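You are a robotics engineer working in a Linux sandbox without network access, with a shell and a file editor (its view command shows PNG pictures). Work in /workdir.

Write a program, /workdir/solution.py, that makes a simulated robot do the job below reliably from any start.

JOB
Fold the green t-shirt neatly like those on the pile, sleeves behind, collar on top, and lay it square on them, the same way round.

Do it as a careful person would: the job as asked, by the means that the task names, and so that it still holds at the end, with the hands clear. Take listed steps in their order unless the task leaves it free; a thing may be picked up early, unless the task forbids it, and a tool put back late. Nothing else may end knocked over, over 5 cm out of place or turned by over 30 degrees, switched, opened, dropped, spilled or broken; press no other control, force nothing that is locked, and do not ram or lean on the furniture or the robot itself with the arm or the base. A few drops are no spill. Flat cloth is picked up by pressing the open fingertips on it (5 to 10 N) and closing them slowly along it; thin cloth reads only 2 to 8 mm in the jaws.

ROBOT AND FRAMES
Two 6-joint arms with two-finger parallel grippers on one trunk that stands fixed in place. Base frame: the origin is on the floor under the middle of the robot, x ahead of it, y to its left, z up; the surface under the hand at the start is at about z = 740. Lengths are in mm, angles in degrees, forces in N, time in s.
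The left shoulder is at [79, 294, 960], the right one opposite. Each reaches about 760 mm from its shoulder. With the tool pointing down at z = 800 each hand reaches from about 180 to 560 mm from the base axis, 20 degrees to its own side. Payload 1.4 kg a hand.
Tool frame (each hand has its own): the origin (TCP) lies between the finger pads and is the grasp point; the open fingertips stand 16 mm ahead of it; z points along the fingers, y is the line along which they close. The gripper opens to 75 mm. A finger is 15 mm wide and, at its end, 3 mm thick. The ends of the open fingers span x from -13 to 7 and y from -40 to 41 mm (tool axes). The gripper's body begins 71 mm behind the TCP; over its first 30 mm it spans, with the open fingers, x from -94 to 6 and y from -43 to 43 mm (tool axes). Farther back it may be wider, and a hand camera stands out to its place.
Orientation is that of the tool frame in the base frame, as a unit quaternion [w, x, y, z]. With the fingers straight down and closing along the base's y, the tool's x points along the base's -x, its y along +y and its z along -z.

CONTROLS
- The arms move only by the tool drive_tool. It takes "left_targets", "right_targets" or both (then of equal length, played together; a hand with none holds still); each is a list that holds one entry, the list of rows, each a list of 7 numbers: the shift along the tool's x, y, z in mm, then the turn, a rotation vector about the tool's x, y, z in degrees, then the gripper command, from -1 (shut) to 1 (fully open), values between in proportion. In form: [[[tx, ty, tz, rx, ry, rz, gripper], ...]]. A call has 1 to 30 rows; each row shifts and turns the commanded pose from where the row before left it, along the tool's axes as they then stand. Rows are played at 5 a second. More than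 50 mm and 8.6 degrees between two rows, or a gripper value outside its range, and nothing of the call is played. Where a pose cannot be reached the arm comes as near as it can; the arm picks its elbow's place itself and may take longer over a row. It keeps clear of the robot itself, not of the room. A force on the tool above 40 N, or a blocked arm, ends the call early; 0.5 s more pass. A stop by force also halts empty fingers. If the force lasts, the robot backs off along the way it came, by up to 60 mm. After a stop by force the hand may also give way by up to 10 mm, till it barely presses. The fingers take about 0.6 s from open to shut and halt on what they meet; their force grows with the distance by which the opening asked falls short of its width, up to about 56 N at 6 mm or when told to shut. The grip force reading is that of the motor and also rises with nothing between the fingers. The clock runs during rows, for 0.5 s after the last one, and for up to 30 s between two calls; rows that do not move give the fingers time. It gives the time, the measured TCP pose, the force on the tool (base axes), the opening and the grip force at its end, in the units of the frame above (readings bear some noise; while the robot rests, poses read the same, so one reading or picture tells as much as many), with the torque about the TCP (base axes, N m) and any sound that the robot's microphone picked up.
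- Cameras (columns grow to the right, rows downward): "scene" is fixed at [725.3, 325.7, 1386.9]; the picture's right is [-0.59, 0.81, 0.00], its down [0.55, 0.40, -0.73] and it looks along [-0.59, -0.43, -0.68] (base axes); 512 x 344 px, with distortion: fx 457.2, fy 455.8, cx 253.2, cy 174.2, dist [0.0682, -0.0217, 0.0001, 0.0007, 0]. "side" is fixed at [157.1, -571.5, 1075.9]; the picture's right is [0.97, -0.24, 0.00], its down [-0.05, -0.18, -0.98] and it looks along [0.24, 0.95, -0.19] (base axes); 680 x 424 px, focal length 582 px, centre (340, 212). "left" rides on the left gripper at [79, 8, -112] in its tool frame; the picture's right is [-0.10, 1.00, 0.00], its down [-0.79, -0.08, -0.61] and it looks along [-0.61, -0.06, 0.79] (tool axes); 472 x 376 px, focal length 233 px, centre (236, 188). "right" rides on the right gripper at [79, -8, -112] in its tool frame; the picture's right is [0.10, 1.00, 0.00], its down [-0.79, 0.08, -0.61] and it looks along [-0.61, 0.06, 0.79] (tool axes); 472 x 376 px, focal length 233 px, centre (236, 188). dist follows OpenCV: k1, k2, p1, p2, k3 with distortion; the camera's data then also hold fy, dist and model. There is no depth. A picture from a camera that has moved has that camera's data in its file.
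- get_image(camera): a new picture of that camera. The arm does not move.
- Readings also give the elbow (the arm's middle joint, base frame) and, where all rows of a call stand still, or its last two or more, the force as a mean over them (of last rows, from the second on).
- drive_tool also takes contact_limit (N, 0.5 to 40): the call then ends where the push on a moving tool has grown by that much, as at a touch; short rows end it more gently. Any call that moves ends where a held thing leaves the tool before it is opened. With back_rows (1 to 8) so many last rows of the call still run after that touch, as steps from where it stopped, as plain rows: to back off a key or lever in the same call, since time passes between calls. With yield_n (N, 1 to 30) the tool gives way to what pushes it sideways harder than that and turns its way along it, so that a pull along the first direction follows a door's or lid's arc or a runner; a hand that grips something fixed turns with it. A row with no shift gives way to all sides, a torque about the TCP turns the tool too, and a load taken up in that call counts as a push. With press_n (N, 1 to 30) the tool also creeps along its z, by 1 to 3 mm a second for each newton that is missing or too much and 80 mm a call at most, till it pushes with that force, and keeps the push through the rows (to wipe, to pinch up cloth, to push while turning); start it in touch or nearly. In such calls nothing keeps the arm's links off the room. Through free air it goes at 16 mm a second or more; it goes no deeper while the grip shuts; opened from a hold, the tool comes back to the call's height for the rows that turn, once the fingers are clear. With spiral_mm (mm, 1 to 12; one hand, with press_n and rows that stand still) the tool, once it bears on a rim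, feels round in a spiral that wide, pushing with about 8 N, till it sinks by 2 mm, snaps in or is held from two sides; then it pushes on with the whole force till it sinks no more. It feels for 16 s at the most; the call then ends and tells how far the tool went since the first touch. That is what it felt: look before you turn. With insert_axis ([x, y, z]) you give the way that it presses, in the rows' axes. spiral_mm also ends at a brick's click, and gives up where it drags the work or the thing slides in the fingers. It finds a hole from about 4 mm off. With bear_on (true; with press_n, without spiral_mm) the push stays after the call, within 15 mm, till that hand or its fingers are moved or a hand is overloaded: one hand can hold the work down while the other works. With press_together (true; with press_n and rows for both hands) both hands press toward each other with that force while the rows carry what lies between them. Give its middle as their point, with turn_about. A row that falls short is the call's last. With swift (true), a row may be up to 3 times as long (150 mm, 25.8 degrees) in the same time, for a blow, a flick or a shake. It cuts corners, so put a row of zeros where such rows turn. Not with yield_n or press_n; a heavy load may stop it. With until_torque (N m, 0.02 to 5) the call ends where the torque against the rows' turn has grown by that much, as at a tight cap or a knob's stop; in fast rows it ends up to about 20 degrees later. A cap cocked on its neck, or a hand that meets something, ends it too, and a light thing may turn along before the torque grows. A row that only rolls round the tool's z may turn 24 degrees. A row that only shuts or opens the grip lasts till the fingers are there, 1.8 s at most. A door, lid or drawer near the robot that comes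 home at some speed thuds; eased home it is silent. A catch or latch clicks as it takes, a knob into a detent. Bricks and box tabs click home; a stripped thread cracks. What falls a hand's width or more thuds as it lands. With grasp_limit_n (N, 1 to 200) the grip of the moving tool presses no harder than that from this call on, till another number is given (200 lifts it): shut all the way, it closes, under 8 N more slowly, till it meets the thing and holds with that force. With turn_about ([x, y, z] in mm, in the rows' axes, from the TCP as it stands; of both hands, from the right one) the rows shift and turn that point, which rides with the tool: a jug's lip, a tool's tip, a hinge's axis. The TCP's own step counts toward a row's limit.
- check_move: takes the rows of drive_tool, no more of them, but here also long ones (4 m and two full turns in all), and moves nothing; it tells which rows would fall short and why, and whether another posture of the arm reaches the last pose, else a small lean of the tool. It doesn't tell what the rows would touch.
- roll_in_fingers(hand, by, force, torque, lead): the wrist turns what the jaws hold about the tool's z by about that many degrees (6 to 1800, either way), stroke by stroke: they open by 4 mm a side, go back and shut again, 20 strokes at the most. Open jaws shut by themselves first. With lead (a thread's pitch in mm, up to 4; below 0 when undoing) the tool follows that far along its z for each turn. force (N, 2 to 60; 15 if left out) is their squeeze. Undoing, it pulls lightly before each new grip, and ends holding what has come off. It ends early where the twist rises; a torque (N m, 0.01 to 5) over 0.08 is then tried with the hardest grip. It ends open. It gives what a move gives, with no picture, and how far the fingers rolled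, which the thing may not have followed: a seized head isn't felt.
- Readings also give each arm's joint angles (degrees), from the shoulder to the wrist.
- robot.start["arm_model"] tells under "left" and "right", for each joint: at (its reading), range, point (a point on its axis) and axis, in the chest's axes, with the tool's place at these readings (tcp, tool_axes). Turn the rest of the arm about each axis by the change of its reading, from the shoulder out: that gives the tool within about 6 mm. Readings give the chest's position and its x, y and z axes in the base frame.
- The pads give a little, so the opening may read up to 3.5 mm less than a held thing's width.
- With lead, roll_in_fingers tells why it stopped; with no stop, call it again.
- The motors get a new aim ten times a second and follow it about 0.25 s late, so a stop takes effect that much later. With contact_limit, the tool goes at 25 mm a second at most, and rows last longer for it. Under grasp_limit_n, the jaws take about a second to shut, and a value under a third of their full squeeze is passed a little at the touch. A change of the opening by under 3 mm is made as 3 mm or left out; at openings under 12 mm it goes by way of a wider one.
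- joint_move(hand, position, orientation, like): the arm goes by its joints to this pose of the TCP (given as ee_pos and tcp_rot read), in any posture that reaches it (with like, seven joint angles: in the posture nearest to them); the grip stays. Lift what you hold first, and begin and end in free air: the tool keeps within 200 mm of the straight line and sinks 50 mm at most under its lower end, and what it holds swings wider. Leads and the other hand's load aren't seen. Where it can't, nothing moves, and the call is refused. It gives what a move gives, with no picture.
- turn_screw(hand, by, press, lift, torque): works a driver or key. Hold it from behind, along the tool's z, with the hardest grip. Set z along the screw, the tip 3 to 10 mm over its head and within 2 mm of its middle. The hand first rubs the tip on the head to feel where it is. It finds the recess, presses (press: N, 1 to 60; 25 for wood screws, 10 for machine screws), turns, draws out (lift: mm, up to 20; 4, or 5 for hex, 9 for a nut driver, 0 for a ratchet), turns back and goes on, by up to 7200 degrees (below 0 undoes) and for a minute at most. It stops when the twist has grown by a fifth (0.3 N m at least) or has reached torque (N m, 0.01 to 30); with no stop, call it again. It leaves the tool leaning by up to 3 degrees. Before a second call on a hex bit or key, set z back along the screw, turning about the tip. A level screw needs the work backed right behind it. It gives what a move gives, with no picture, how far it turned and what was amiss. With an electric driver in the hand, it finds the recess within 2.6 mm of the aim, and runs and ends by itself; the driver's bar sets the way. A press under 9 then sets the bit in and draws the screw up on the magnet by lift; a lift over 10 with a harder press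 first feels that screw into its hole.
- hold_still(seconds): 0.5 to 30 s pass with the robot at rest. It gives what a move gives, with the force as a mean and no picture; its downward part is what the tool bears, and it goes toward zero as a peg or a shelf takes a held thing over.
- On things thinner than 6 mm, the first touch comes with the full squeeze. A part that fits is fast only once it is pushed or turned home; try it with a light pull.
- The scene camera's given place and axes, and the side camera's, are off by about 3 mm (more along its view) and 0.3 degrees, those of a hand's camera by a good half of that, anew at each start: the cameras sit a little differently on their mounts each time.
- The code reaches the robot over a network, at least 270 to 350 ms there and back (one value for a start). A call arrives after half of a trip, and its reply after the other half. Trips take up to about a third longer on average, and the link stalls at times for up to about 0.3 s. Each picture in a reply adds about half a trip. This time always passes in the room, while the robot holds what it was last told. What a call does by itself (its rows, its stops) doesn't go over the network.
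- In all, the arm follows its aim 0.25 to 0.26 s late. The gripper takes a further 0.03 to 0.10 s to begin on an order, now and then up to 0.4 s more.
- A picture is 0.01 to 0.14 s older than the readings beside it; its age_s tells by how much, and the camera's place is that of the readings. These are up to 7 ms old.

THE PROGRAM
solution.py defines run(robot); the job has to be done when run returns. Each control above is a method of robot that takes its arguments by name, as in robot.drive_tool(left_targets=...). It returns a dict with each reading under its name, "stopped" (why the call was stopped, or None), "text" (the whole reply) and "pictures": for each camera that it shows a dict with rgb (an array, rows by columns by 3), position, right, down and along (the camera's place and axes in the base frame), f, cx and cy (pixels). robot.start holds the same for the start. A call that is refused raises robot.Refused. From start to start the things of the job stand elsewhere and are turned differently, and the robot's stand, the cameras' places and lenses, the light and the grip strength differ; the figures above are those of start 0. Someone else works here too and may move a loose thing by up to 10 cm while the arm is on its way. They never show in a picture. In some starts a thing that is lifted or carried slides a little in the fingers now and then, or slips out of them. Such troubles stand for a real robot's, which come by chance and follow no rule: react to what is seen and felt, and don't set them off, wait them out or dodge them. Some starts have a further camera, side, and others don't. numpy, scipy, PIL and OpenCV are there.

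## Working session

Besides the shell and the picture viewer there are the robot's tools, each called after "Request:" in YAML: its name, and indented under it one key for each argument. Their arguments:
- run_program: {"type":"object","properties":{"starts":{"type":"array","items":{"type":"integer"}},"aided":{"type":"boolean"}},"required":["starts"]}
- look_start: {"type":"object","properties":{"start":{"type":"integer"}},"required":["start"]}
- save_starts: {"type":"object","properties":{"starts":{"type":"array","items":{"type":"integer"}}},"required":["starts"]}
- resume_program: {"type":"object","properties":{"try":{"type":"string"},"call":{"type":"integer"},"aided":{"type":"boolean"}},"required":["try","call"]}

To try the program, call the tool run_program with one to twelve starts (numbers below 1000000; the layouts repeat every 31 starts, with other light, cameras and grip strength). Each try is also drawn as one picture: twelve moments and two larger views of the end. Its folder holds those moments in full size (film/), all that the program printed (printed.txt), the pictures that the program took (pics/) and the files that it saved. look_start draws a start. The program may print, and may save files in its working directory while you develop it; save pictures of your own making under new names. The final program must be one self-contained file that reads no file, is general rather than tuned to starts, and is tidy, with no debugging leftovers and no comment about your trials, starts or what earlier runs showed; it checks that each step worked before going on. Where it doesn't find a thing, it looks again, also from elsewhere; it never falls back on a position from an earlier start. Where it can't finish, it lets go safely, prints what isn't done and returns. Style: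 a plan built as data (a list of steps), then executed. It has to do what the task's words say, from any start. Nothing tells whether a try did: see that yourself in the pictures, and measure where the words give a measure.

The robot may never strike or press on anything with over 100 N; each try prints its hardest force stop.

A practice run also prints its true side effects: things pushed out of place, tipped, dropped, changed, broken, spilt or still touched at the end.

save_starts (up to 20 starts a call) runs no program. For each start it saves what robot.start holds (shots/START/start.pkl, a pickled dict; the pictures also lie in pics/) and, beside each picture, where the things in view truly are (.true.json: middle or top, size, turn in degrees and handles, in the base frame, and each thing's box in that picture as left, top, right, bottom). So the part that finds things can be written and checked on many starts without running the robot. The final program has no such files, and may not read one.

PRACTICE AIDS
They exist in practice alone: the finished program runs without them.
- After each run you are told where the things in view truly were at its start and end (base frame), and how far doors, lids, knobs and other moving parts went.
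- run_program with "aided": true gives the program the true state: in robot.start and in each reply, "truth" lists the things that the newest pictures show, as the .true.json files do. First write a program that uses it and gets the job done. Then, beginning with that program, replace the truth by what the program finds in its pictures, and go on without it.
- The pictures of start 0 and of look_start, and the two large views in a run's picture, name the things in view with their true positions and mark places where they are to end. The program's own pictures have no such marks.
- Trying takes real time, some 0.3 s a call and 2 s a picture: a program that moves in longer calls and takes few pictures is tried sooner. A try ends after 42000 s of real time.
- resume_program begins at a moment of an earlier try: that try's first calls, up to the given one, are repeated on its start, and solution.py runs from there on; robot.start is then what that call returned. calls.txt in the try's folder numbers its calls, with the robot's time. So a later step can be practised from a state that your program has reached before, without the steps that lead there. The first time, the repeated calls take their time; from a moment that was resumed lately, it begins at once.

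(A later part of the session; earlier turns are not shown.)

View /workdir/v/a.png

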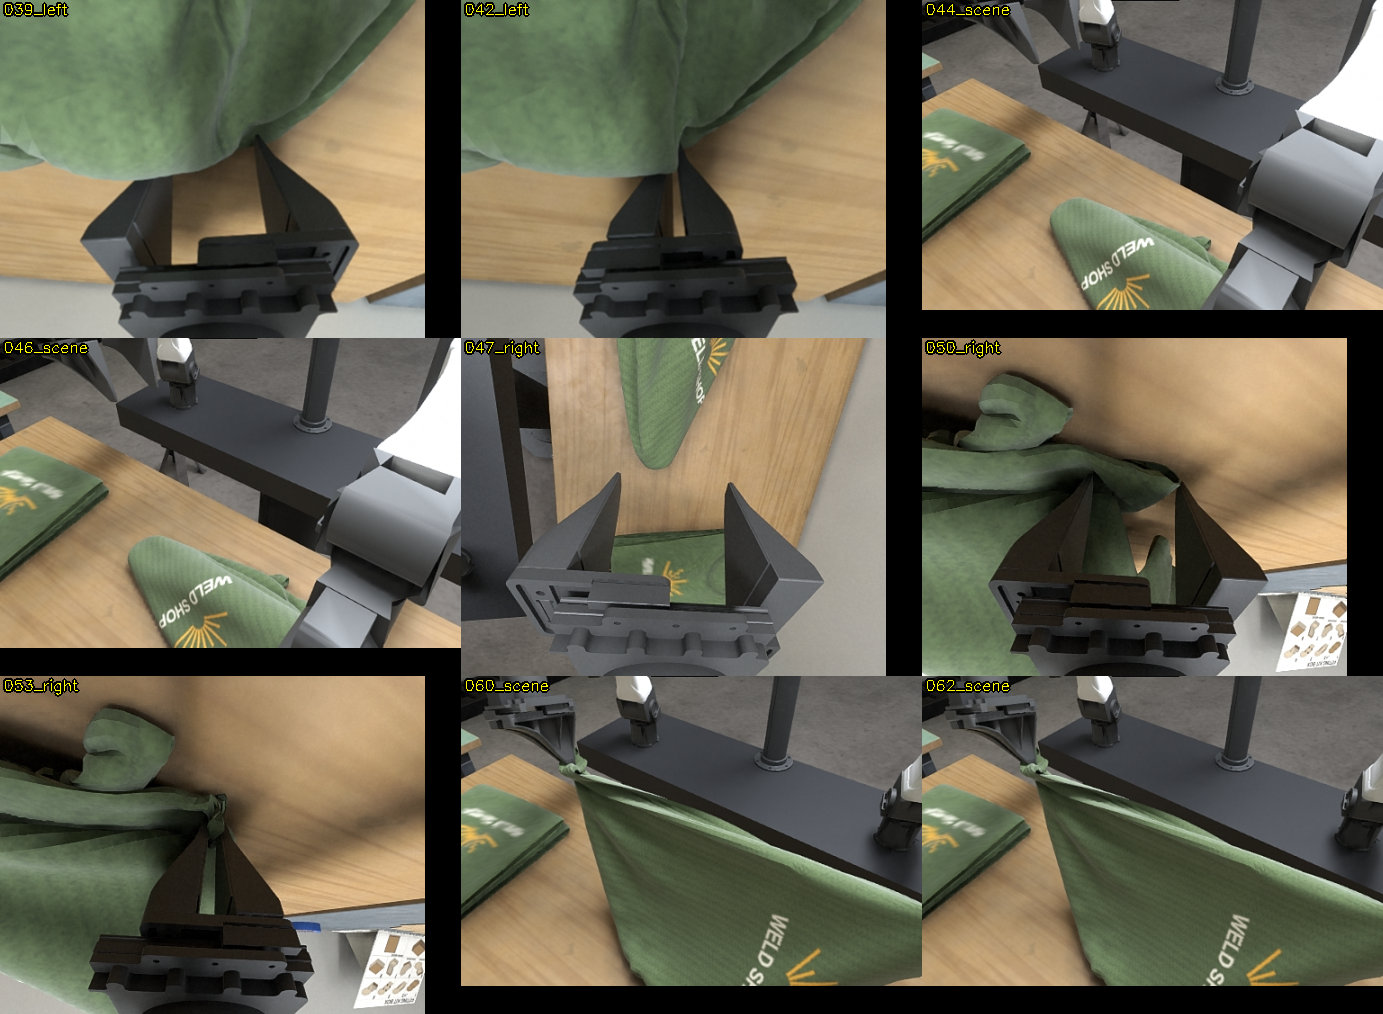

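```bash
cd /workdir; ls -R src exp tools | head -60; wc -l src/* exp/* tools/*; ls runs
```

```text
exp:
e1.py
e2.py
e3.py
e4.py

src:
a_kin.py
c_eyes.py
d_arms.py
dev.py
dev0.py
dev1.py
kin.py

tools:
build.sh
cal0.py
cal1.py
cal2.py
dry.py
kin0.py
lib.py
looks.py
mont.py
pics.py
tops.py
zoom.py
   95 src/a_kin.py
  248 src/c_eyes.py
  174 src/d_arms.py
  101 src/dev.py
   49 src/dev0.py
   14 src/dev1.py
   63 src/kin.py
   25 exp/e1.py
   49 exp/e2.py
    9 exp/e3.py
   27 exp/e4.py
    3 tools/build.sh
  106 tools/cal0.py
   21 tools/cal1.py
   15 tools/cal2.py
   37 tools/dry.py
   20 tools/kin0.py
    8 tools/lib.py
   16 tools/looks.py
   16 tools/mont.py
   22 tools/pics.py
   10 tools/tops.py
   16 tools/zoom.py
 1144 total
003_start5
004_start0
005_start0
006_start0
007_start0
007_start11
007_start19
007_start23
007_start24
007_start31
008_start0
008_start124
008_start31
008_start62
008_start93
009_start0
009_start124
009_start155
009_start186
009_start217
009_start31
009_start62
009_start93
010_start0
011_start0
011_start31
011_start62
011_start93
```

```bash
cd /workdir; cat src/a_kin.py src/c_eyes.py
```

```text
import numpy as np
import cv2
from scipy import ndimage as ndi
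from scipy.spatial.transform import Rotation as Rot

# ---------------------------------------------------------------- the robot's geometry

HANDS = ("left", "right")
SIGN = {"left": 1.0, "right": -1.0}
LOW = np.array([-148., -88., 2., -88., 2., -118.])
HIGH = np.array([173., 118., 175., 88., 178., 118.])
WRIST_TO_TCP = np.array([44., 0., 166.3])
TIP = 16.                        # the fingertips stand this far ahead of the TCP
TABLE_Z = 740.
STAND = (170., 800., 430.)       # the robot's own stand: front, underside, half width
UP = np.array([0., 0., 1.])


def unit(v):
    v = np.asarray(v, float)
    return v / max(np.linalg.norm(v), 1e-9)


def heading(v):
    return float(np.degrees(np.arctan2(v[1], v[0])))


def compass(deg):
    return np.array([np.cos(np.radians(deg)), np.sin(np.radians(deg))])


def wrap(deg, period=360.):
    return (deg + period / 2) % period - period / 2


def quat(q):
    return Rot.from_quat([q[1], q[2], q[3], q[0]]).as_matrix()


def turn(axis, deg):
    x, y, z = unit(axis)
    K = np.array([[0, -z, y], [z, 0, -x], [-y, x, 0]])
    a = np.radians(deg)
    return np.eye(3) + np.sin(a) * K + (1 - np.cos(a)) * K @ K


def rotvec(R):
    return Rot.from_matrix(R).as_rotvec(degrees=True)


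def tool(yaw=0., lean=0., toward=None):
    """Fingers down, turned by yaw about the vertical, then with the tips leant toward a heading."""
    c, s = compass(yaw if toward is None else toward)
    return turn([s, -c, 0], lean) @ turn(UP, yaw) @ np.diag([-1., 1., -1.])


def shoulder(hand):
    return np.array([60., 300. * SIGN[hand], 960.])


def fk(hand, q):
    s = SIGN[hand]
    a2, a3, a4 = np.radians(np.cumsum(q[1:4]))
    r = 20 + 264 * np.sin(a2) + 245 * np.sin(a3) - 60 * np.cos(a3) + 74 * np.sin(a4)
    h = 264 * np.cos(a2) + 245 * np.cos(a3) + 60 * np.sin(a3) + 74 * np.cos(a4)
    Z = turn(UP, -s * q[0])
    R = Z @ turn([0, 1, 0], np.degrees(a4)) @ turn([1, 0, 0], -s * (q[4] - 90)) @ turn(UP, -s * q[5])
    return shoulder(hand) + Z @ [r, 0, h] + R @ WRIST_TO_TCP, R


def ik(hand, p, R):
    """The joint angles for a TCP pose (or many sets of axes), and the mm of stretch that the arm has to spare."""
    s = SIGN[hand]
    w = np.asarray(p, float) - R @ WRIST_TO_TCP - shoulder(hand)
    az = np.arctan2(w[..., 1], w[..., 0])
    c, n = np.cos(az)[..., None], np.sin(az)[..., None]
    rad, lat, up = c * R[..., 0, :] + n * R[..., 1, :], c * R[..., 1, :] - n * R[..., 0, :], R[..., 2, :]
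    a4 = (np.arctan2(rad[..., 2], up[..., 2]) + np.pi / 2) % (2 * np.pi) - np.pi / 2
    x0 = np.cos(a4)[..., None] * rad - np.sin(a4)[..., None] * up
    q5 = np.pi / 2 + s * np.arcsin(np.clip(lat[..., 2], -1, 1))
    q6 = -s * np.arctan2(-x0[..., 1], x0[..., 0])
    r, h = np.hypot(w[..., 0], w[..., 1]) - 20 - 74 * np.sin(a4), w[..., 2] - 74 * np.cos(a4)
    d, l1, l2 = np.hypot(r, h), 264., np.hypot(245., 60.)
    e = np.arccos(np.clip((d * d - l1 * l1 - l2 * l2) / (2 * l1 * l2), -1, 1))
    q2 = np.arctan2(r, h) - np.arctan2(l2 * np.sin(e), l1 + l2 * np.cos(e))
    q3 = e + np.arctan2(60., 245.)
    return np.degrees(np.stack([-s * az, q2, q3, a4 - q2 - q3, q5, q6], -1)), l1 + l2 - d


def sag(hand, q):
    """What gravity adds to the joint readings: the shoulder gives, and the wrist's play is taken up."""
    a2, a3, a4 = np.radians(np.cumsum(q[1:4]))
    out = (264 * np.sin(a2) * 2.7 + (245 * np.sin(a3) - 60 * np.cos(a3)) * 2.1) / 1000
    side = -np.sin(np.radians(q[4] - 90)) * np.cos(a4)
    return np.array([0, .42 * out, 0, .25 * np.tanh(6 * np.sin(a4)), -.33 * np.tanh(5 * side), 0])


# ---------------------------------------------------------------- pictures

# Outline of the open left gripper in its own camera, as slopes of the rays; the right one is its mirror image.
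OWN_FINGERS = (np.array([(172, 160), (178, 178), (177, 300), (238, 298), (240, 270), (308, 265), (297, 150),
                         (322, 175), (395, 225), (432, 275), (385, 340), (385, 400), (115, 400), (115, 335),
                         (66, 275), (110, 230), (152, 192)]) - [236., 188.]) / 233.4


class View:
    """One picture, with its camera's data and its colours measured against the table's wood."""

    def __init__(self, name, pic, wood):
        self.name, self.rgb = name, np.asarray(pic["rgb"])[..., :3]
        self.f = np.array([pic["f"], pic.get("fy", pic["f"])], float)
        self.centre = np.array([pic["cx"], pic["cy"]], float) - .5
        self.dist = np.asarray(pic.get("dist", np.zeros(5)), float)
        u, _, vt = np.linalg.svd(np.array([pic["right"], pic["down"], pic["along"]], float).T)
        self.told = self.pose = (np.array(pic["position"], float), u @ vt)
        a, b, light = self.chroma()
        woody = (a > .1) & (b < -.2) & (light > 50)
        if name not in wood and woody.sum() > 3000:
            wood[name] = (float(np.median(a[woody])), float(np.median(b[woody])))
        self.wood = wood.get(name, (.25, -.35))

    def chroma(self):
        im = cv2.GaussianBlur(self.rgb.astype(np.float32), (0, 0), .7) + 4
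        return np.log(im[..., 0] / im[..., 1]), np.log(im[..., 2] / im[..., 1]), im[..., 1]

    def unblocked(self):
        m = np.zeros(self.rgb.shape[:2], np.uint8)
        if self.name in HANDS:
            cv2.fillPoly(m, [np.int32(OWN_FINGERS * [SIGN[self.name], 1] * self.f + self.centre)], 1)
            m = cv2.dilate(m, np.ones((15, 15), np.uint8))
        return m == 0

    def classes(self):
        """Masks of wood, green cloth and yellow print."""
        a, b, light = self.chroma()
        a, b, free = a - self.wood[0], b - self.wood[1], self.unblocked()
        yellow = (b < -.22) & (a > -.22) & (light > 40) & free
        wood = (a > -.17) & (b - .7 * a < .2) & (light > 20) & ~yellow & free
        green = (a <= -.17) & (b + 1.1 * a < -.1) & (b < .24) & (light > 14) & ~yellow & free
        return wood, green, yellow

    def rays(self, uv):
        """Unit rays in the camera's frame."""
        if len(uv) == 0:
            return np.zeros((0, 3))
        K = np.array([[self.f[0], 0, self.centre[0]], [0, self.f[1], self.centre[1]], [0, 0, 1]])
        xy = cv2.undistortPoints(np.asarray(uv, float).reshape(-1, 1, 2), K, self.dist)[:, 0]
        d = np.c_[xy, np.ones(len(xy))]
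        return d / np.linalg.norm(d, axis=1, keepdims=True)

    def project(self, points):
        d = (points - self.pose[0].astype(points.dtype)) @ self.pose[1].astype(points.dtype)
        z = np.maximum(d[..., 2], 1)
        x, y = d[..., 0] / z, d[..., 1] / z
        r = np.minimum(x * x + y * y, 1.5)
        k1, k2, p1, p2, k3 = map(float, self.dist)
        x, y = x * k + 2 * p1 * x * y + p2 * (r + 2 * x * x), y * k + p1 * (r + 2 * y * y) + 2 * p2 * x * y
        uv = np.stack([x * float(self.f[0]) + float(self.centre[0]), y * float(self.f[1]) + float(self.centre[1])], -1)
        uv[(d[..., 2] < 20) | (r >= 1.5) & bool(self.dist.any())] = -99
        return uv

    def table_edges(self):
        """Rays to points on the rim of the wood, and to points one pixel outside them."""
        wood, green, yellow = self.classes()
        wood = cv2.morphologyEx(np.uint8(wood), cv2.MORPH_OPEN, np.ones((5, 5), np.uint8))
        n, label, stats, _ = cv2.connectedComponentsWithStats(wood)
        wood = np.isin(label, [i for i in range(1, n) if stats[i, 4] > 1500])
        green = cv2.morphologyEx(np.uint8(green), cv2.MORPH_OPEN, np.ones((4, 4), np.uint8))
        bad = cv2.dilate(green | np.uint8(~self.unblocked()), np.ones((9, 9), np.uint8)) > 0
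        bad[:5] = bad[-5:] = bad[:, :5] = bad[:, -5:] = True
        P, N = [np.zeros((0, 2))], [np.zeros((0, 2))]
        for c in cv2.findContours(np.uint8(wood), cv2.RETR_EXTERNAL, cv2.CHAIN_APPROX_NONE)[0]:
            c = c[:, 0]
            ahead, behind = np.roll(c, -6, 0), np.roll(c, 6, 0)
            span = np.linalg.norm(ahead - behind, axis=1)
            k = (np.linalg.norm(ahead + behind - 2 * c, axis=1) < 2.5) & (span > 8) & ~bad[c[:, 1], c[:, 0]]
            k &= np.arange(len(c)) % 6 == 0
            P.append(c[k])
            N.append((ahead - behind)[k][:, ::-1] * [-1, 1] / span[k, None])
        P, N, steps = np.vstack(P), np.vstack(N), np.arange(-4, 4.01, .25)
        im = cv2.GaussianBlur(self.rgb.astype(np.float32), (0, 0), .7)
        warm = im[..., 0] - im[..., 2] * np.exp(self.wood[0] - self.wood[1] - .46)
        across = P[:, None] + N[:, None] * steps[:, None]
        profile = sum(ndi.map_coordinates(warm, (across + N[:, None, ::-1] * [j, -j]).T[::-1], order=1).T
                      for j in (-2, 0, 2))
        fall = np.clip(-np.gradient(profile, axis=1), 0, None)
        fall = np.clip(fall - .5 * fall.max(1, keepdims=True, initial=0), 0, None) + 1e-9
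        P = P + N * ((fall * steps).sum(1) / fall.sum(1))[:, None]
        return self.rays(P), self.rays(P + N)


class Rig:
    """The hidden errors of arms and cameras, found by fitting the table's four edges in many pictures."""

    # near, far, right and left edge and turn of the table; per arm six joints and the camera's mount; scene camera
    PRIOR = np.r_[np.zeros(5), np.tile([0, -.1, 0, 0, 0, 0, 0, 0, 0, 0, 0, 0], 2), np.zeros(6)]
    SPREAD = np.r_[99, 99, 99, 99, .3, np.tile([.25, .5, .6, 2, 2, 4, 1, 1, 1, .12, .12, .12], 2), 2, 2, 2, .2, .2, .2]

    def __init__(self, start):
        self.x, self.wood, self.mount = self.PRIOR.copy(), {}, {}
        for h in HANDS:
            c, A = View(h, start["pictures"][h], self.wood).told
            R = quat(start[h + "_tcp_rot"])
            self.mount[h] = (R.T @ (c - start[h + "_ee_pos"]), R.T @ A)

    @property
    def table(self):
        return self.x[:4]

    def offsets(self, hand):
        return self.x[5:11] if hand == "left" else self.x[17:23]

    def true_joints(self, hand, q):
        return q + self.offsets(hand) + sag(hand, q)

    def read_joints(self, hand, q):
        q = q - self.offsets(hand)
        return q - sag(hand, q)

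    def view(self, name, pic):
        v = View(name, pic, self.wood)
        if name in HANDS:
            R = v.told[1] @ self.mount[name][1].T
            q = ik(name, v.told[0] - R @ self.mount[name][0], R)[0]
            v.joints = q + sag(name, q)
        v.own = {"left": np.r_[5:17], "right": np.r_[17:29]}.get(name, np.r_[29:35])
        v.pose = self.camera(v, self.x[v.own])
        return v

    def camera(self, v, z):
        if v.name not in HANDS:
            return v.told[0] + z[:3], turn(z[3:], np.linalg.norm(z[3:])) @ v.told[1]
        p, R = fk(v.name, v.joints + z[:6])
        place, axes = self.mount[v.name]
        return p + R @ (place + z[6:9]), R @ turn(z[9:], np.linalg.norm(z[9:])) @ axes

    @staticmethod
    def outside(pose, rays, table):
        """By what angle each ray passes outside each of the table's four edges."""
        Z = turn(UP, table[4])
        at = np.array([[table[0] - 500, 0, 0], [table[1] - 500, 0, 0], [0, table[2], 0], [0, table[3], 0]]) @ Z.T
        along = np.array([Z[:, 1], -Z[:, 1], -Z[:, 0], Z[:, 0]])
        n = np.cross(along, at + [500, 0, TABLE_Z] - pose[0])
        return rays @ pose[1].T @ (n / np.linalg.norm(n, axis=1, keepdims=True)).T

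    @staticmethod
    def on_table(pose, rays):
        d = rays @ pose[1].T
        return pose[0][:2] + d[:, :2] * ((TABLE_Z - pose[0][2]) / np.minimum(d[:, 2], -1e-3))[:, None]

    def fit(self, views):
        """Returns the share of rim points that the fit explains."""
        seen = [(v, *v.table_edges()) for v in views]
        seen = [s for s in seen if len(s[1]) > 5]
        if len(seen) < 6:
            return 0.
        at = np.vstack([self.on_table(v.told, d) for v, d, _ in seen])
        out = np.vstack([self.on_table(v.told, e) for v, _, e in seen]) - at
        out /= np.linalg.norm(out, axis=1, keepdims=True) + 1e-9
        x = self.PRIOR.copy()
        for k, (axis, sign) in enumerate(((0, -1), (0, 1), (1, -1), (1, 1))):
            side = at[(out[:, axis] * sign > .8) & (np.abs(at).max(1) < 1200), axis]
            if len(side) < 10:
                return 0.
            x[k] = side[np.argmax((np.abs(side[:, None] - side) < 30).sum(1))]
        prior = x.copy()
        for scale in (30, 20, 15, 10, 7, 5, 3, 2, 1.5, 1, 1, .7, .7, .7):
            H, g, misses = np.diag(self.SPREAD ** -2.), (x - prior) / self.SPREAD ** 2, []
            for v, d, e in seen:
                used = np.r_[0:5, v.own]
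                z = x[used]
                pose = self.camera(v, z[5:])
                r = v.f[0] * self.outside(pose, d, z)
                facing = v.f[0] * self.outside(pose, e, z) - r
                miss = np.abs(r) + 1e3 * (facing < .5 * np.abs(facing).max())
                spot = self.on_table(pose, d)
                passing = spot + (pose[0][:2] - spot) * (STAND[1] - TABLE_Z) / (pose[0][2] - TABLE_Z)
                hidden = (passing[:, 0] < STAND[0] + 8) & (np.abs(passing[:, 1]) < STAND[2] + 20)
                rows, edge = np.arange(len(d)), miss.argmin(1)
                miss, r = miss[rows, edge], r[rows, edge]
                w = (1 + (miss / scale) ** 2) ** -2 / max(scale, 1) ** 2 * np.where(hidden, .01, 1)
                J = np.array([v.f[0] * self.outside(self.camera(v, z[5:] + dz[5:]), d, z + dz)[rows, edge] - r
                              for dz in np.eye(len(z)) * 1e-3]).T * 1e3
                H[np.ix_(used, used)] += J.T @ (J * w[:, None])
                g[used] += J.T @ (w * r)
                misses.append(miss[~hidden])
            x -= np.linalg.solve(H, g)
        self.x = x
        for v in views:
            v.pose = self.camera(v, x[v.own])
        return float(np.mean(np.concatenate(misses) < 1.))


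class TopView:
    """Several pictures laid together on a level plane; rows run toward the robot, columns to its right."""

    CELL, X0, Y0, SHAPE = 2., 1000., 760., (460, 880)

    def __init__(self, views, table, z=TABLE_Z + 3):
        self.views = views
        rows, cols = np.indices(self.SHAPE, dtype=np.float32)
        grid = np.stack([self.X0 - self.CELL * rows, self.Y0 - self.CELL * cols, np.full_like(rows, z)], -1)
        X, Y = grid[..., 0], grid[..., 1]
        self.top = (X > table[0] - 60) & (X < table[1]) & (Y > table[2] - 30) & (Y < table[3] + 30)
        wood, cloth, total = (np.zeros(self.SHAPE, np.float32) for _ in range(3))
        colour = np.zeros(self.SHAPE + (3,), np.float32)
        for v in views:
            uv = v.project(grid)
            w, g, y = v.classes()
            inner = cv2.distanceTransform(np.pad(np.uint8(v.unblocked()), 1), cv2.DIST_L2, 3)[1:-1, 1:-1]
            layers = np.dstack([w, g | y, np.minimum(inner / 10, 1)]).astype(np.float32)
            layers = cv2.remap(layers, uv, None, cv2.INTER_LINEAR)
            ray = grid - np.float32(v.pose[0])
            far = np.linalg.norm(ray, axis=-1)
            weight = layers[..., 2] * (np.abs(ray[..., 2]) / far) ** 6 * (2.2 * v.f[0] / far) ** 2
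            wood += np.float32(weight * layers[..., 0])
            cloth += np.float32(weight * layers[..., 1])
            level = np.median(v.rgb[w], axis=0) if w.sum() > 500 else np.median(v.rgb, axis=(0, 1))
            rgb = cv2.remap(v.rgb, uv, None, cv2.INTER_CUBIC) * np.float32([190, 150, 105] / (level + 1))
            sharp = np.float32(weight ** 6 * (.02 + ndi.maximum_filter(layers[..., :2].sum(-1), 9)) ** 3)
            colour += rgb * sharp[..., None]
            total += sharp
        self.seen = (wood + cloth > .02)
        self.rgb = np.uint8(np.clip(colour / (total[..., None] + 1e-30), 0, 255))
        mask = np.uint8((cloth > 1.3 * wood) & (cloth > .01) & self.top)
        mask = cv2.morphologyEx(mask, cv2.MORPH_CLOSE, disc(3))
        self.cloth = cv2.morphologyEx(np.uint8(ndi.binary_fill_holes(mask)), cv2.MORPH_OPEN, disc(2)) > 0

    @classmethod
    def cell(cls, xy):
        """Column and row of points."""
        xy = np.asarray(xy, float)
        return np.stack([cls.Y0 - xy[..., 1], cls.X0 - xy[..., 0]], -1) / cls.CELL

    @classmethod
    def place(cls, cells):
        cells = np.asarray(cells, float)
        return np.stack([cls.X0 - cls.CELL * cells[..., 1], cls.Y0 - cls.CELL * cells[..., 0]], -1)


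def disc(radius):
    return cv2.getStructuringElement(cv2.MORPH_ELLIPSE, (2 * radius + 1, 2 * radius + 1))
```

```bash
cd /workdir; cat src/d_arms.py src/dev.py exp/e4.py tools/build.sh tools/dry.py
```

```text
# ---------------------------------------------------------------- moving

# Outer points of the gripper's body and camera (tool axes), and the leans that a carrying hand may take.
BODY = np.array([(100, 0, -112), (85, 0, -90), (-94, 50, -71), (-94, -50, -71), (6, 50, -71), (6, -50, -71),
                 (-44, 70, -110), (-44, -70, -110), (-90, 0, -200), (0, 0, -240)], float)
LEANS = np.array([(a, b, 0) for a in np.arange(-96, 97, 8.) for b in np.arange(-96, 97, 8.) if np.hypot(a, b) < 97])
LEANING = Rot.from_rotvec(LEANS, degrees=True).as_matrix()


def slack(hand, p, R):
    """How comfortably the arm takes this pose, clear of table and stand; below zero it cannot."""
    q, spare = ik(hand, p, R)
    wrist = np.asarray(p, float) - R @ WRIST_TO_TCP - shoulder(hand)
    body = np.asarray(p, float)[..., None, :] + BODY @ np.swapaxes(R, -1, -2)
    over_stand = np.maximum(body[..., 0] - STAND[0], body[..., 2] - STAND[1] - 55)
    room = np.minimum(body[..., 2] - TABLE_Z, over_stand).min(-1) - 10
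    return np.min([spare / 2, (q - LOW).min(-1), (HIGH - q).min(-1), 110 - np.abs(q[..., 0]), room / 2,
                   np.hypot(wrist[..., 0], wrist[..., 1]) / 4 - 20], axis=0)


def steer(hand, R, points, yaws):
    """Tool axes along a path: as upright and as steady as the arm's reach allows."""
    last, cost, trail = R[None], np.zeros(1), []
    for p, yaw in zip(points, yaws):
        for give in (0, 20, -20, 45, -45, 90, -90):
            tools = LEANING @ tool(yaw + give)
            ease = slack(hand, p, tools)
            if ease.max() > 1:
                break
        else:
            tools = LEANING @ tool(yaw)
            ease = slack(hand, p, tools)
        swing = np.degrees(np.arccos(np.clip((tools.reshape(-1, 9) @ last.reshape(-1, 9).T - 1) / 2, -1, 1)))
        total = cost + swing ** 2 / 8
        trail.append((tools, total.argmin(1)))
        cost = total.min(1) + np.linalg.norm(LEANS, axis=1) / 3 + 4 * np.clip(6 - ease, 0, None) ** 2
        last = tools
    k, axes = int(cost.argmin()), []
    for tools, before in trail[::-1]:
        axes.append(tools[k])
        k = before[k]
    return axes[::-1]


def yaw_of(R):
    """The tool's turn about the vertical, its lean taken out."""
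    upright = turn(np.cross(R[:, 2], -UP), np.degrees(np.arccos(np.clip(-R[2, 2], -1, 1)))) @ R
    return heading(-upright[:, 0])


def blend(a, b, share):
    """The pose part of the way from a to b."""
    r = rotvec(a[1].T @ b[1])
    return a[0] + share * (b[0] - a[0]), a[1] @ turn(r, share * np.linalg.norm(r))


class Arms:
    """Drives both arms in true base coordinates, through the rig's calibration."""

    def __init__(self, robot, rig):
        self.robot, self.rig, self.reply = robot, rig, robot.start
        self.sent = {h: self.read(h) for h in HANDS}
        self.grip = {h: 1. for h in HANDS}

    def read(self, hand):
        return np.array(self.reply[hand + "_ee_pos"], float), quat(self.reply[hand + "_tcp_rot"])

    def true(self, hand, pose):
        return fk(hand, self.rig.true_joints(hand, ik(hand, *pose)[0]))

    def at(self, hand):
        return self.true(hand, self.read(hand))

    def aim(self, hand):
        return self.true(hand, self.sent[hand])

    def gap(self, hand):
        return float(self.reply[hand + "_finger_gap"])

    def force(self, hand):
        return np.array(self.reply[hand + "_ft_force"], float)

    def command(self, hand, p, R):
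        q = self.rig.read_joints(hand, ik(hand, p, R)[0])
        return fk(hand, np.clip(q, LOW + [1, 1, 16, 1, 1, 1], HIGH - 1))

    def play(self, paths, **options):
        """paths: for each hand a list of (commanded place, axes, grip), one a row. False if it ended early."""
        count = max(len(path) for path in paths.values())
        for first in range(0, count, 30):
            rows = {}
            for h, path in paths.items():
                rows[h + "_targets"] = [[]]
                for p, R, g in (path + [path[-1]] * (count - len(path)))[first:first + 30]:
                    p0, R0 = self.sent[h]
                    rows[h + "_targets"][0].append([float(v) for v in (*R0.T @ (p - p0), *rotvec(R0.T @ R), g)])
                    self.sent[h], self.grip[h] = (p, R), g
            self.reply = self.robot.drive_tool(**rows, **options)
            if self.reply["stopped"] or "out of reach" in self.reply["text"]:
                self.sent.update({h: self.read(h) for h in paths})
                return False
        return True

    @staticmethod
    def cut(starts, between, step, angle):
        """Cuts a move into as few rows as keep every hand within a row's limits."""
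        def size(a, b):
            return max(max(np.linalg.norm(b[h][0] - a[h][0]) / step,
                           np.linalg.norm(rotvec(a[h][1].T @ b[h][1])) / angle) for h in starts)

        shares = np.linspace(0, 1, 9)
        fine = [starts] + [{h: between(h, t) for h in starts} for t in shares[1:]]
        length = np.cumsum([0] + [size(a, b) + 1e-6 for a, b in zip(fine, fine[1:])])
        rows, last = [], starts
        for t in np.interp(np.linspace(0, length[-1], int(1.02 * length[-1]) + 2)[1:], length, shares):
            row = {h: between(h, t) for h in starts}
            parts = int(size(last, row) / 1.03) + 1
            rows += [{h: (*blend(last[h], row[h], (i + 1) / parts), row[h][2]) for h in starts} for i in range(parts)]
            last = row
        return {h: [row[h] for row in rows] for h in starts}

    def route(self, ways, step=45., angle=8.2):
        """ways: for each hand equally many waypoints (true place, axes, grip or None)."""
        paths = {h: [] for h in ways}
        last = {h: (*self.aim(h), self.grip[h]) for h in ways}
        for k in range(len(next(iter(ways.values())))):
            goal = {h: (np.asarray(w[k][0], float), w[k][1], last[h][2] if w[k][2] is None else w[k][2])
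                    for h, w in ways.items()}
            joints = {h: (ik(h, *last[h][:2])[0], ik(h, *goal[h][:2])[0]) for h in ways}

            def between(h, t):
                p, R = blend(last[h], goal[h], t)
                q0, q1 = joints[h]
                if abs(q1[5] - q0[5]) > 100:
                    R = fk(h, q0 + t * (q1 - q0))[1]
                return (*self.command(h, p, R), goal[h][2])

            starts = {h: paths[h][-1] if paths[h] else self.sent[h] for h in ways}
            for h, rows in self.cut(starts, between, step, angle).items():
                paths[h] += rows
            last = goal
        return paths

    def move(self, ways, step=45., **options):
        return self.play(self.route(ways, step, 20. if options.get("swift") else 8.2), **options)

    def carry(self, tracks, step=45., grip=None, **options):
        """tracks: for each hand equally many places (x, y, z), each with a new yaw as a fourth number if it turns."""
        marks = {}
        for h, track in tracks.items():
            p, R = self.aim(h)
            out = heading(p - shoulder(h))
            marks[h] = [np.r_[p, out + wrap(yaw_of(R) - out)]]
            for w in track:
                marks[h].append(np.r_[w, marks[h][-1][3]][:4])
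        legs = np.max([np.linalg.norm(np.diff(m, axis=0) * [1, 1, 1, step / 8], axis=1) for m in marks.values()], 0)
        counts = np.ceil(legs / (2 * step) + 1e-6).astype(int)
        ways = {}
        for h, m in marks.items():
            fine = np.vstack([np.linspace(a, b, n + 1)[1:] for a, b, n in zip(m, m[1:], counts)])
            ways[h] = [(w[:3], R, grip) for w, R in zip(fine, steer(h, self.aim(h)[1], fine[:, :3], fine[:, 3]))]
        return self.move(ways, step * 1.05, **options)

    def posture(self, goals):
        """Goes by the joints to the given readings, with open fingers."""
        now = {h: ik(h, *self.sent[h])[0] for h in goals}
        rows = self.cut({h: self.sent[h] for h in goals},
                        lambda h, t: (*fk(h, now[h] + t * (np.array(goals[h]) - now[h])), 1.), 80., 18.)
        return self.play(rows, swift=True)

    def look(self, camera):
        return self.rig.view(camera, self.robot.get_image(camera=camera)["pictures"][camera])


# ---- development helpers
import os, re, time, json, pickle, signal, traceback
class Watchdog(BaseException): pass
def _bark(*a): raise Watchdog()
_T0 = time.time(); WALL = [5400]
def guarded(f):
    def run(robot):
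        try:
            signal.signal(signal.SIGPROF, _bark); signal.setitimer(signal.ITIMER_PROF, 400, 5)
        except Exception as e: log('no watchdog', e)
        try: f(robot)
        except BaseException:
            log(traceback.format_exc()); print(traceback.format_exc()[-400:])
        finally:
            try: signal.setitimer(signal.ITIMER_PROF, 0)
            except Exception: pass
        log('wall', int(time.time() - _T0))
    return run
np.set_printoptions(precision=1, suppress=True, linewidth=200)
_log = open('log.txt', 'a')
def log(*a): print(*a, file=_log, flush=True)
def rnd(x): return np.round(np.asarray(x, float)).astype(int).tolist()
_play = Arms.play
def _traced(self, paths, **kw):
    if time.time() - _T0 > WALL[0]: raise Watchdog()
    t = time.time(); want = {h: p[-1] for h, p in paths.items()}; ok = _play(self, paths, **kw)
    odd = [l for l in self.reply['text'].split('\n') if not l.startswith(('left_', 'right_', 'chest', 'clock')) and 'joints allow' not in l]
    log('%5.1fs real %3.0f rows %d' % (self.reply['clock'], time.time() - t, max(map(len, paths.values()))), [o[:110] for o in odd] or '',
        *['| %s %s lean %d err %s F %s gap %.1f' % (h[0], rnd(self.at(h)[0]), np.degrees(np.arccos(-self.at(h)[1][2, 2])), rnd(self.read(h)[0] - want[h][0]), rnd(self.force(h)), self.gap(h)) for h in paths])
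    return ok
Arms.play = _traced
SURVEY = [[0, 0, 80, 80, 90, 0], [0, 20, 60, 84, 75, -90], [0, 0, 80, 84, 120, -90], [0, 20, 110, 45, 115, -80], [-10, 35, 80, 50, 90, 20], [0, 15, 90, 70, 90, 30],
          [-20, 10, 70, 84, 90, 60], [0, 0, 80, 84, 90, 90], [0, 0, 80, 84, 70, 90], [20, 10, 70, 84, 74, 110]]
LOOKS = [([0, 5, 75, 84, 95, 90], [0, 5, 75, 84, 88, 90]), ([0, 5, 75, 84, 70, 90], [0, 5, 75, 84, 68, 90]), ([18, 10, 70, 84, 72, 108], [18, 10, 70, 84, 72, 108])]
class Dev:
    def __init__(s, robot, resume=False):
        s.robot = robot; s.n = 0; s.last = None
        m = re.findall(r'start(\d+)', os.getcwd()); s.start = int(m[-1]) if m else -1
        if resume:
            s.rig = pickle.load(open('/workdir/rigs/%d.pkl' % resume[0], 'rb')); r = Rig.__new__(Rig); r.__dict__.update(s.rig); s.rig = r
            s.a = Arms(robot, s.rig); return
        s.rig = Rig(robot.start); s.a = Arms(robot, s.rig); V = []
        for q in SURVEY:
            s.a.posture({h: q for h in HANDS}); V += [s.a.look(h) for h in HANDS]
        V.append(s.a.look('scene'))
        log('fit', s.rig.fit(V), s.rig.x); pickle.dump(s.rig.__dict__, open('rig.pkl', 'wb'))
    def truth(s, cam='scene'):
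        for c in (cam, 'right', 'left'):
            for t in s.robot.get_image(camera=c).get('truth', []):
                if t['name'] == 'green t-shirt':
                    log('TRUTH', rnd(t['own_corners']), rnd(t['neck']), t['lies_open'], t['top_z']); s.last = t; return t
    def top(s, tag=''):
        V = []
        for l, r in LOOKS:
            s.a.posture({'left': l, 'right': r}); V += [s.a.look(h) for h in HANDS]
        tv = TopView(V, s.rig.table); t = s.truth('left'); im = tv.rgb[..., ::-1].copy()
        pickle.dump(dict(rgb=tv.rgb, cloth=tv.cloth, truth=t, table=s.rig.table), open('top%02d.pkl' % s.n, 'wb'))
        if t:
            for p, n in zip(t['own_corners'] + [t['neck']], ('H1', 'H2', 'S1', 'S2', 'N')):
                c = np.int32(tv.cell(p[:2])); cv2.circle(im, c, 2, (0, 0, 255), -1); cv2.putText(im, n, c + 4, 0, .4, (255, 0, 0))
        cv2.imwrite('top%02d%s.png' % (s.n, tag), im); s.n += 1
        return tv, t
    def snap(s, *cams):
        for c in cams or ('scene', 'side'):
            try: s.robot.get_image(camera=c)
            except Exception: pass
    def grasp_tool(s, h, xy, yaw, z=TABLE_Z, stiff=1.):
        """closing direction level, as near to yaw as the reach allows"""
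        out = heading(np.r_[xy, 0] - shoulder(h))
        C = [(y, l) for y in out + np.arange(-110, 111, 5.) for l in np.arange(-30, 51, 5.)]
        R = np.array([tool(*c) for c in C]); y, l = np.array(C).T
        ease = np.min([slack(h, np.array([*xy, z + dz]) - TIP * R[:, :, 2], R) for dz in (-3, 45)], 0)
        cost = stiff * np.abs(wrap(y - yaw, 180)) + .7 * np.abs(l) + .15 * np.abs(y - out) + 8 * np.clip(4 - ease, 0, None) + 1e3 * (ease < 0)
        if cost.min() > 1e3: raise ValueError('out of reach %s %s' % (h, rnd(xy)))
        return C[int(cost.argmin())]
    def pinch(s, T, depth=10, open_=.6, z=TABLE_Z, pics=True, rows=7, high=100):
        P = {}; s.yaw = getattr(s, 'yaw', {})
        for h, (xy, yaw) in T.items():
            y, lean = s.grasp_tool(h, xy, yaw, z); R = tool(y, lean); s.yaw[h] = y
            P[h] = (np.array([*xy, z]) - TIP * R[:, 2], R); log('pinch', h, rnd(xy), 'asked', int(yaw), 'yaw', int(y), 'lean', lean)
        s.a.move({h: [(p + UP * high, steer(h, R, [p + UP * high], [s.yaw[h]])[0], open_)] for h, (p, R) in P.items()}, 75, swift=True)
        s.a.move({h: [(p + UP * 45, R, open_), (p + UP * 10, R, open_), (p - UP * depth, R, open_)] for h, (p, R) in P.items()})
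        if pics: s.snap(*T)
        for k in range(3):
            gs = np.r_[np.linspace(min(s.a.grip[h] for h in T), -1, rows + 1)[1:], -1] if k == 0 else [-1, -1]
            if s.a.move({h: [(p - UP * depth, R @ turn(UP, .25 * (-1) ** i), g) for i, g in enumerate(gs)] for h, (p, R) in P.items()}): break
        if pics: s.snap(*T)
    def carry(s, W, step=45., **kw): return s.a.carry(W, step, **kw)
    def release(s, hands, up=70, g=-.2):
        s.a.move({h: [(s.a.aim(h)[0] + UP * k, s.a.aim(h)[1], g) for k in (1.5, 3, 6, up)] for h in hands})
    def corners(s):
        t = s.truth(); return [np.array(p[:2]) for p in t['own_corners']] + [np.array(t['neck'][:2])]
    def stretch(s, mid, along, D0, D1, step=35):
        """along: unit vector from the right hand to the left"""
        for D in range(D0, D1, step):
            s.carry({h: [np.array(mid) + SIGN[h] * D / 2 * np.array(along)] for h in HANDS})
            got = np.linalg.norm(s.a.at('left')[0] - s.a.at('right')[0])
            if D - got > 24: break
        log('D', D, got); return got
@guarded
def run(robot):
    WALL[0]=1500
    d=Dev(robot);v=d.start//31;a=d.a
    H1,H2,S1,S2,N=d.corners();yc=130
    def both(path,D,tilt=0,**k): return d.carry({h:[(w[0],yc+SIGN[h]*D/2,w[1]) for w in path] for h in HANDS},**k)
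    d.pinch({'left':[((550,205),19),((518,250),60),(S2+[-5,-3],0),(S2+[-5,-3],0)][v]})
    p=a.aim('left')[0]
    d.carry({'left':[(p[0],p[1],830),(500,280,950)]});d.snap()
    H1,H2,S1,S2,N=d.corners();a.look('right')
    d.pinch({'right':(H1+[12,0],20)})
    d.carry({'left':[(480,310,980),(400,yc+190,1050,0)],'right':[(*a.aim('right')[0][:2],850),(400,yc-190,1050,0)]})
    D=d.stretch((400,yc,1050),(0,1,0),470 if v<2 else 440,640)+5;d.snap();d.truth()
    if v<2:
        both([(330,1280),(200,1280)],D);d.snap();d.truth()
        both([(185,1190),(330,1080),(560,880),(690,775)],D)
    else:
        c=D*np.cos(np.radians(20))/2;dz=D*np.sin(np.radians(20))
        def tilted(path): d.carry({'left':[(x,yc+c,z) for x,z,_,_ in path],'right':[(x,yc-c,z) for _,_,x,z in path]})
        if v==2:
            tilted([(330,1200,330,1200+dz),(200,1200,200,1200+dz)]);d.snap();d.truth()
            tilted([(260,1130,260,1130+dz),(480,950,480,950+dz),(690,775,690,775+dz)])
        else:
            tilted([(500,1160,500,1160+dz),(600,1130,570,1130+dz)]);d.snap();d.truth()
            tilted([(660,1080,620,1080+dz),(450,920,450,920+dz),(240,775,240,775+dz)])
        d.snap();d.carry({'right':[a.aim('right')[0]-[0,D-2*c,dz]]})
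    d.snap();d.release(HANDS);d.top()
#!/bin/bash
# build.sh exp/file.py : development build
cd /workdir; cat src/[a-z]_*.py src/dev.py "$1" > solution.py; python3 -m py_compile solution.py
"""dry.py start... : runs solution.py against a fake robot (limits, reach, exceptions)"""
import sys,os,pickle,json,copy,time,numpy as np
from scipy.spatial.transform import Rotation as Rot
src=open('/workdir/solution.py').read()
for n in map(int,sys.argv[1:]):
    d=f'/tmp/dry/x_start{n}';os.makedirs(d,exist_ok=True);os.chdir(d);open('log.txt','w')
    G={'__name__':'sol'};exec(compile(src,'solution.py','exec'),G)
    st=pickle.load(open(f'/workdir/shots/{n%31}/start.pkl','rb'))
    import glob
    tr=json.load(open(glob.glob(f'/workdir/shots/{n%31}/**/*scene.true.json',recursive=True)[0]))
    if isinstance(tr,dict): tr=[v for v in tr.values() if isinstance(v,list)][0]
    class Fake:
        class Refused(Exception): pass
        start=dict(st,truth=tr);clock=0;rows=0
        pose={h:(np.array(st[h+'_ee_pos'],float),G['quat'](st[h+'_tcp_rot'])) for h in G['HANDS']};gap={'left':75,'right':75}
        def reply(s,text=''):
            r=dict(s.start,clock=s.clock,stopped=None,text=text)
            for h,(p,R) in s.pose.items():
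                q=Rot.from_matrix(R).as_quat();r[h+'_ee_pos']=list(p);r[h+'_tcp_rot']=[q[3],*q[:3]];r[h+'_finger_gap']=s.gap[h]
            return r
        def drive_tool(s,**k):
            m=3 if k.get('swift') else 1;text=''
            for h in G['HANDS']:
                if h+'_targets' not in k: continue
                rows=k[h+'_targets'][0];assert 1<=len(rows)<=30
                for r in rows:
                    assert np.linalg.norm(r[:3])<=50*m and np.linalg.norm(r[3:6])<=8.6*m and -1<=r[6]<=1,r
                    p,R=s.pose[h];s.pose[h]=(p+R@r[:3],R@Rot.from_rotvec(r[3:6],degrees=True).as_matrix());s.gap[h]=max(6,37.5*(1+r[6]))
                    if G['slack'](h,*s.pose[h])<-.5: text='SLACK %s %s'%(h,s.pose[h][0].round())
            s.clock+=.2*len(rows)+.8
            return s.reply(text)
        def hold_still(s,seconds): s.clock+=seconds;return s.reply()
        def get_image(s,camera):
            if camera not in st['pictures']: raise s.Refused()
            return dict(stopped=None,text='',truth=tr,pictures={camera:st['pictures'][camera]})
    G['Rig'].fit=lambda self,V:(self.x.__setitem__(slice(0,4),[195,895,-704,592]),.9)[1]
    t=time.time();f=Fake();G['run'](f);print(n,'sim',round(f.clock),'cpu',round(time.time()-t,1),os.popen('grep -c SLACK log.txt').read().strip(),'slack')
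```

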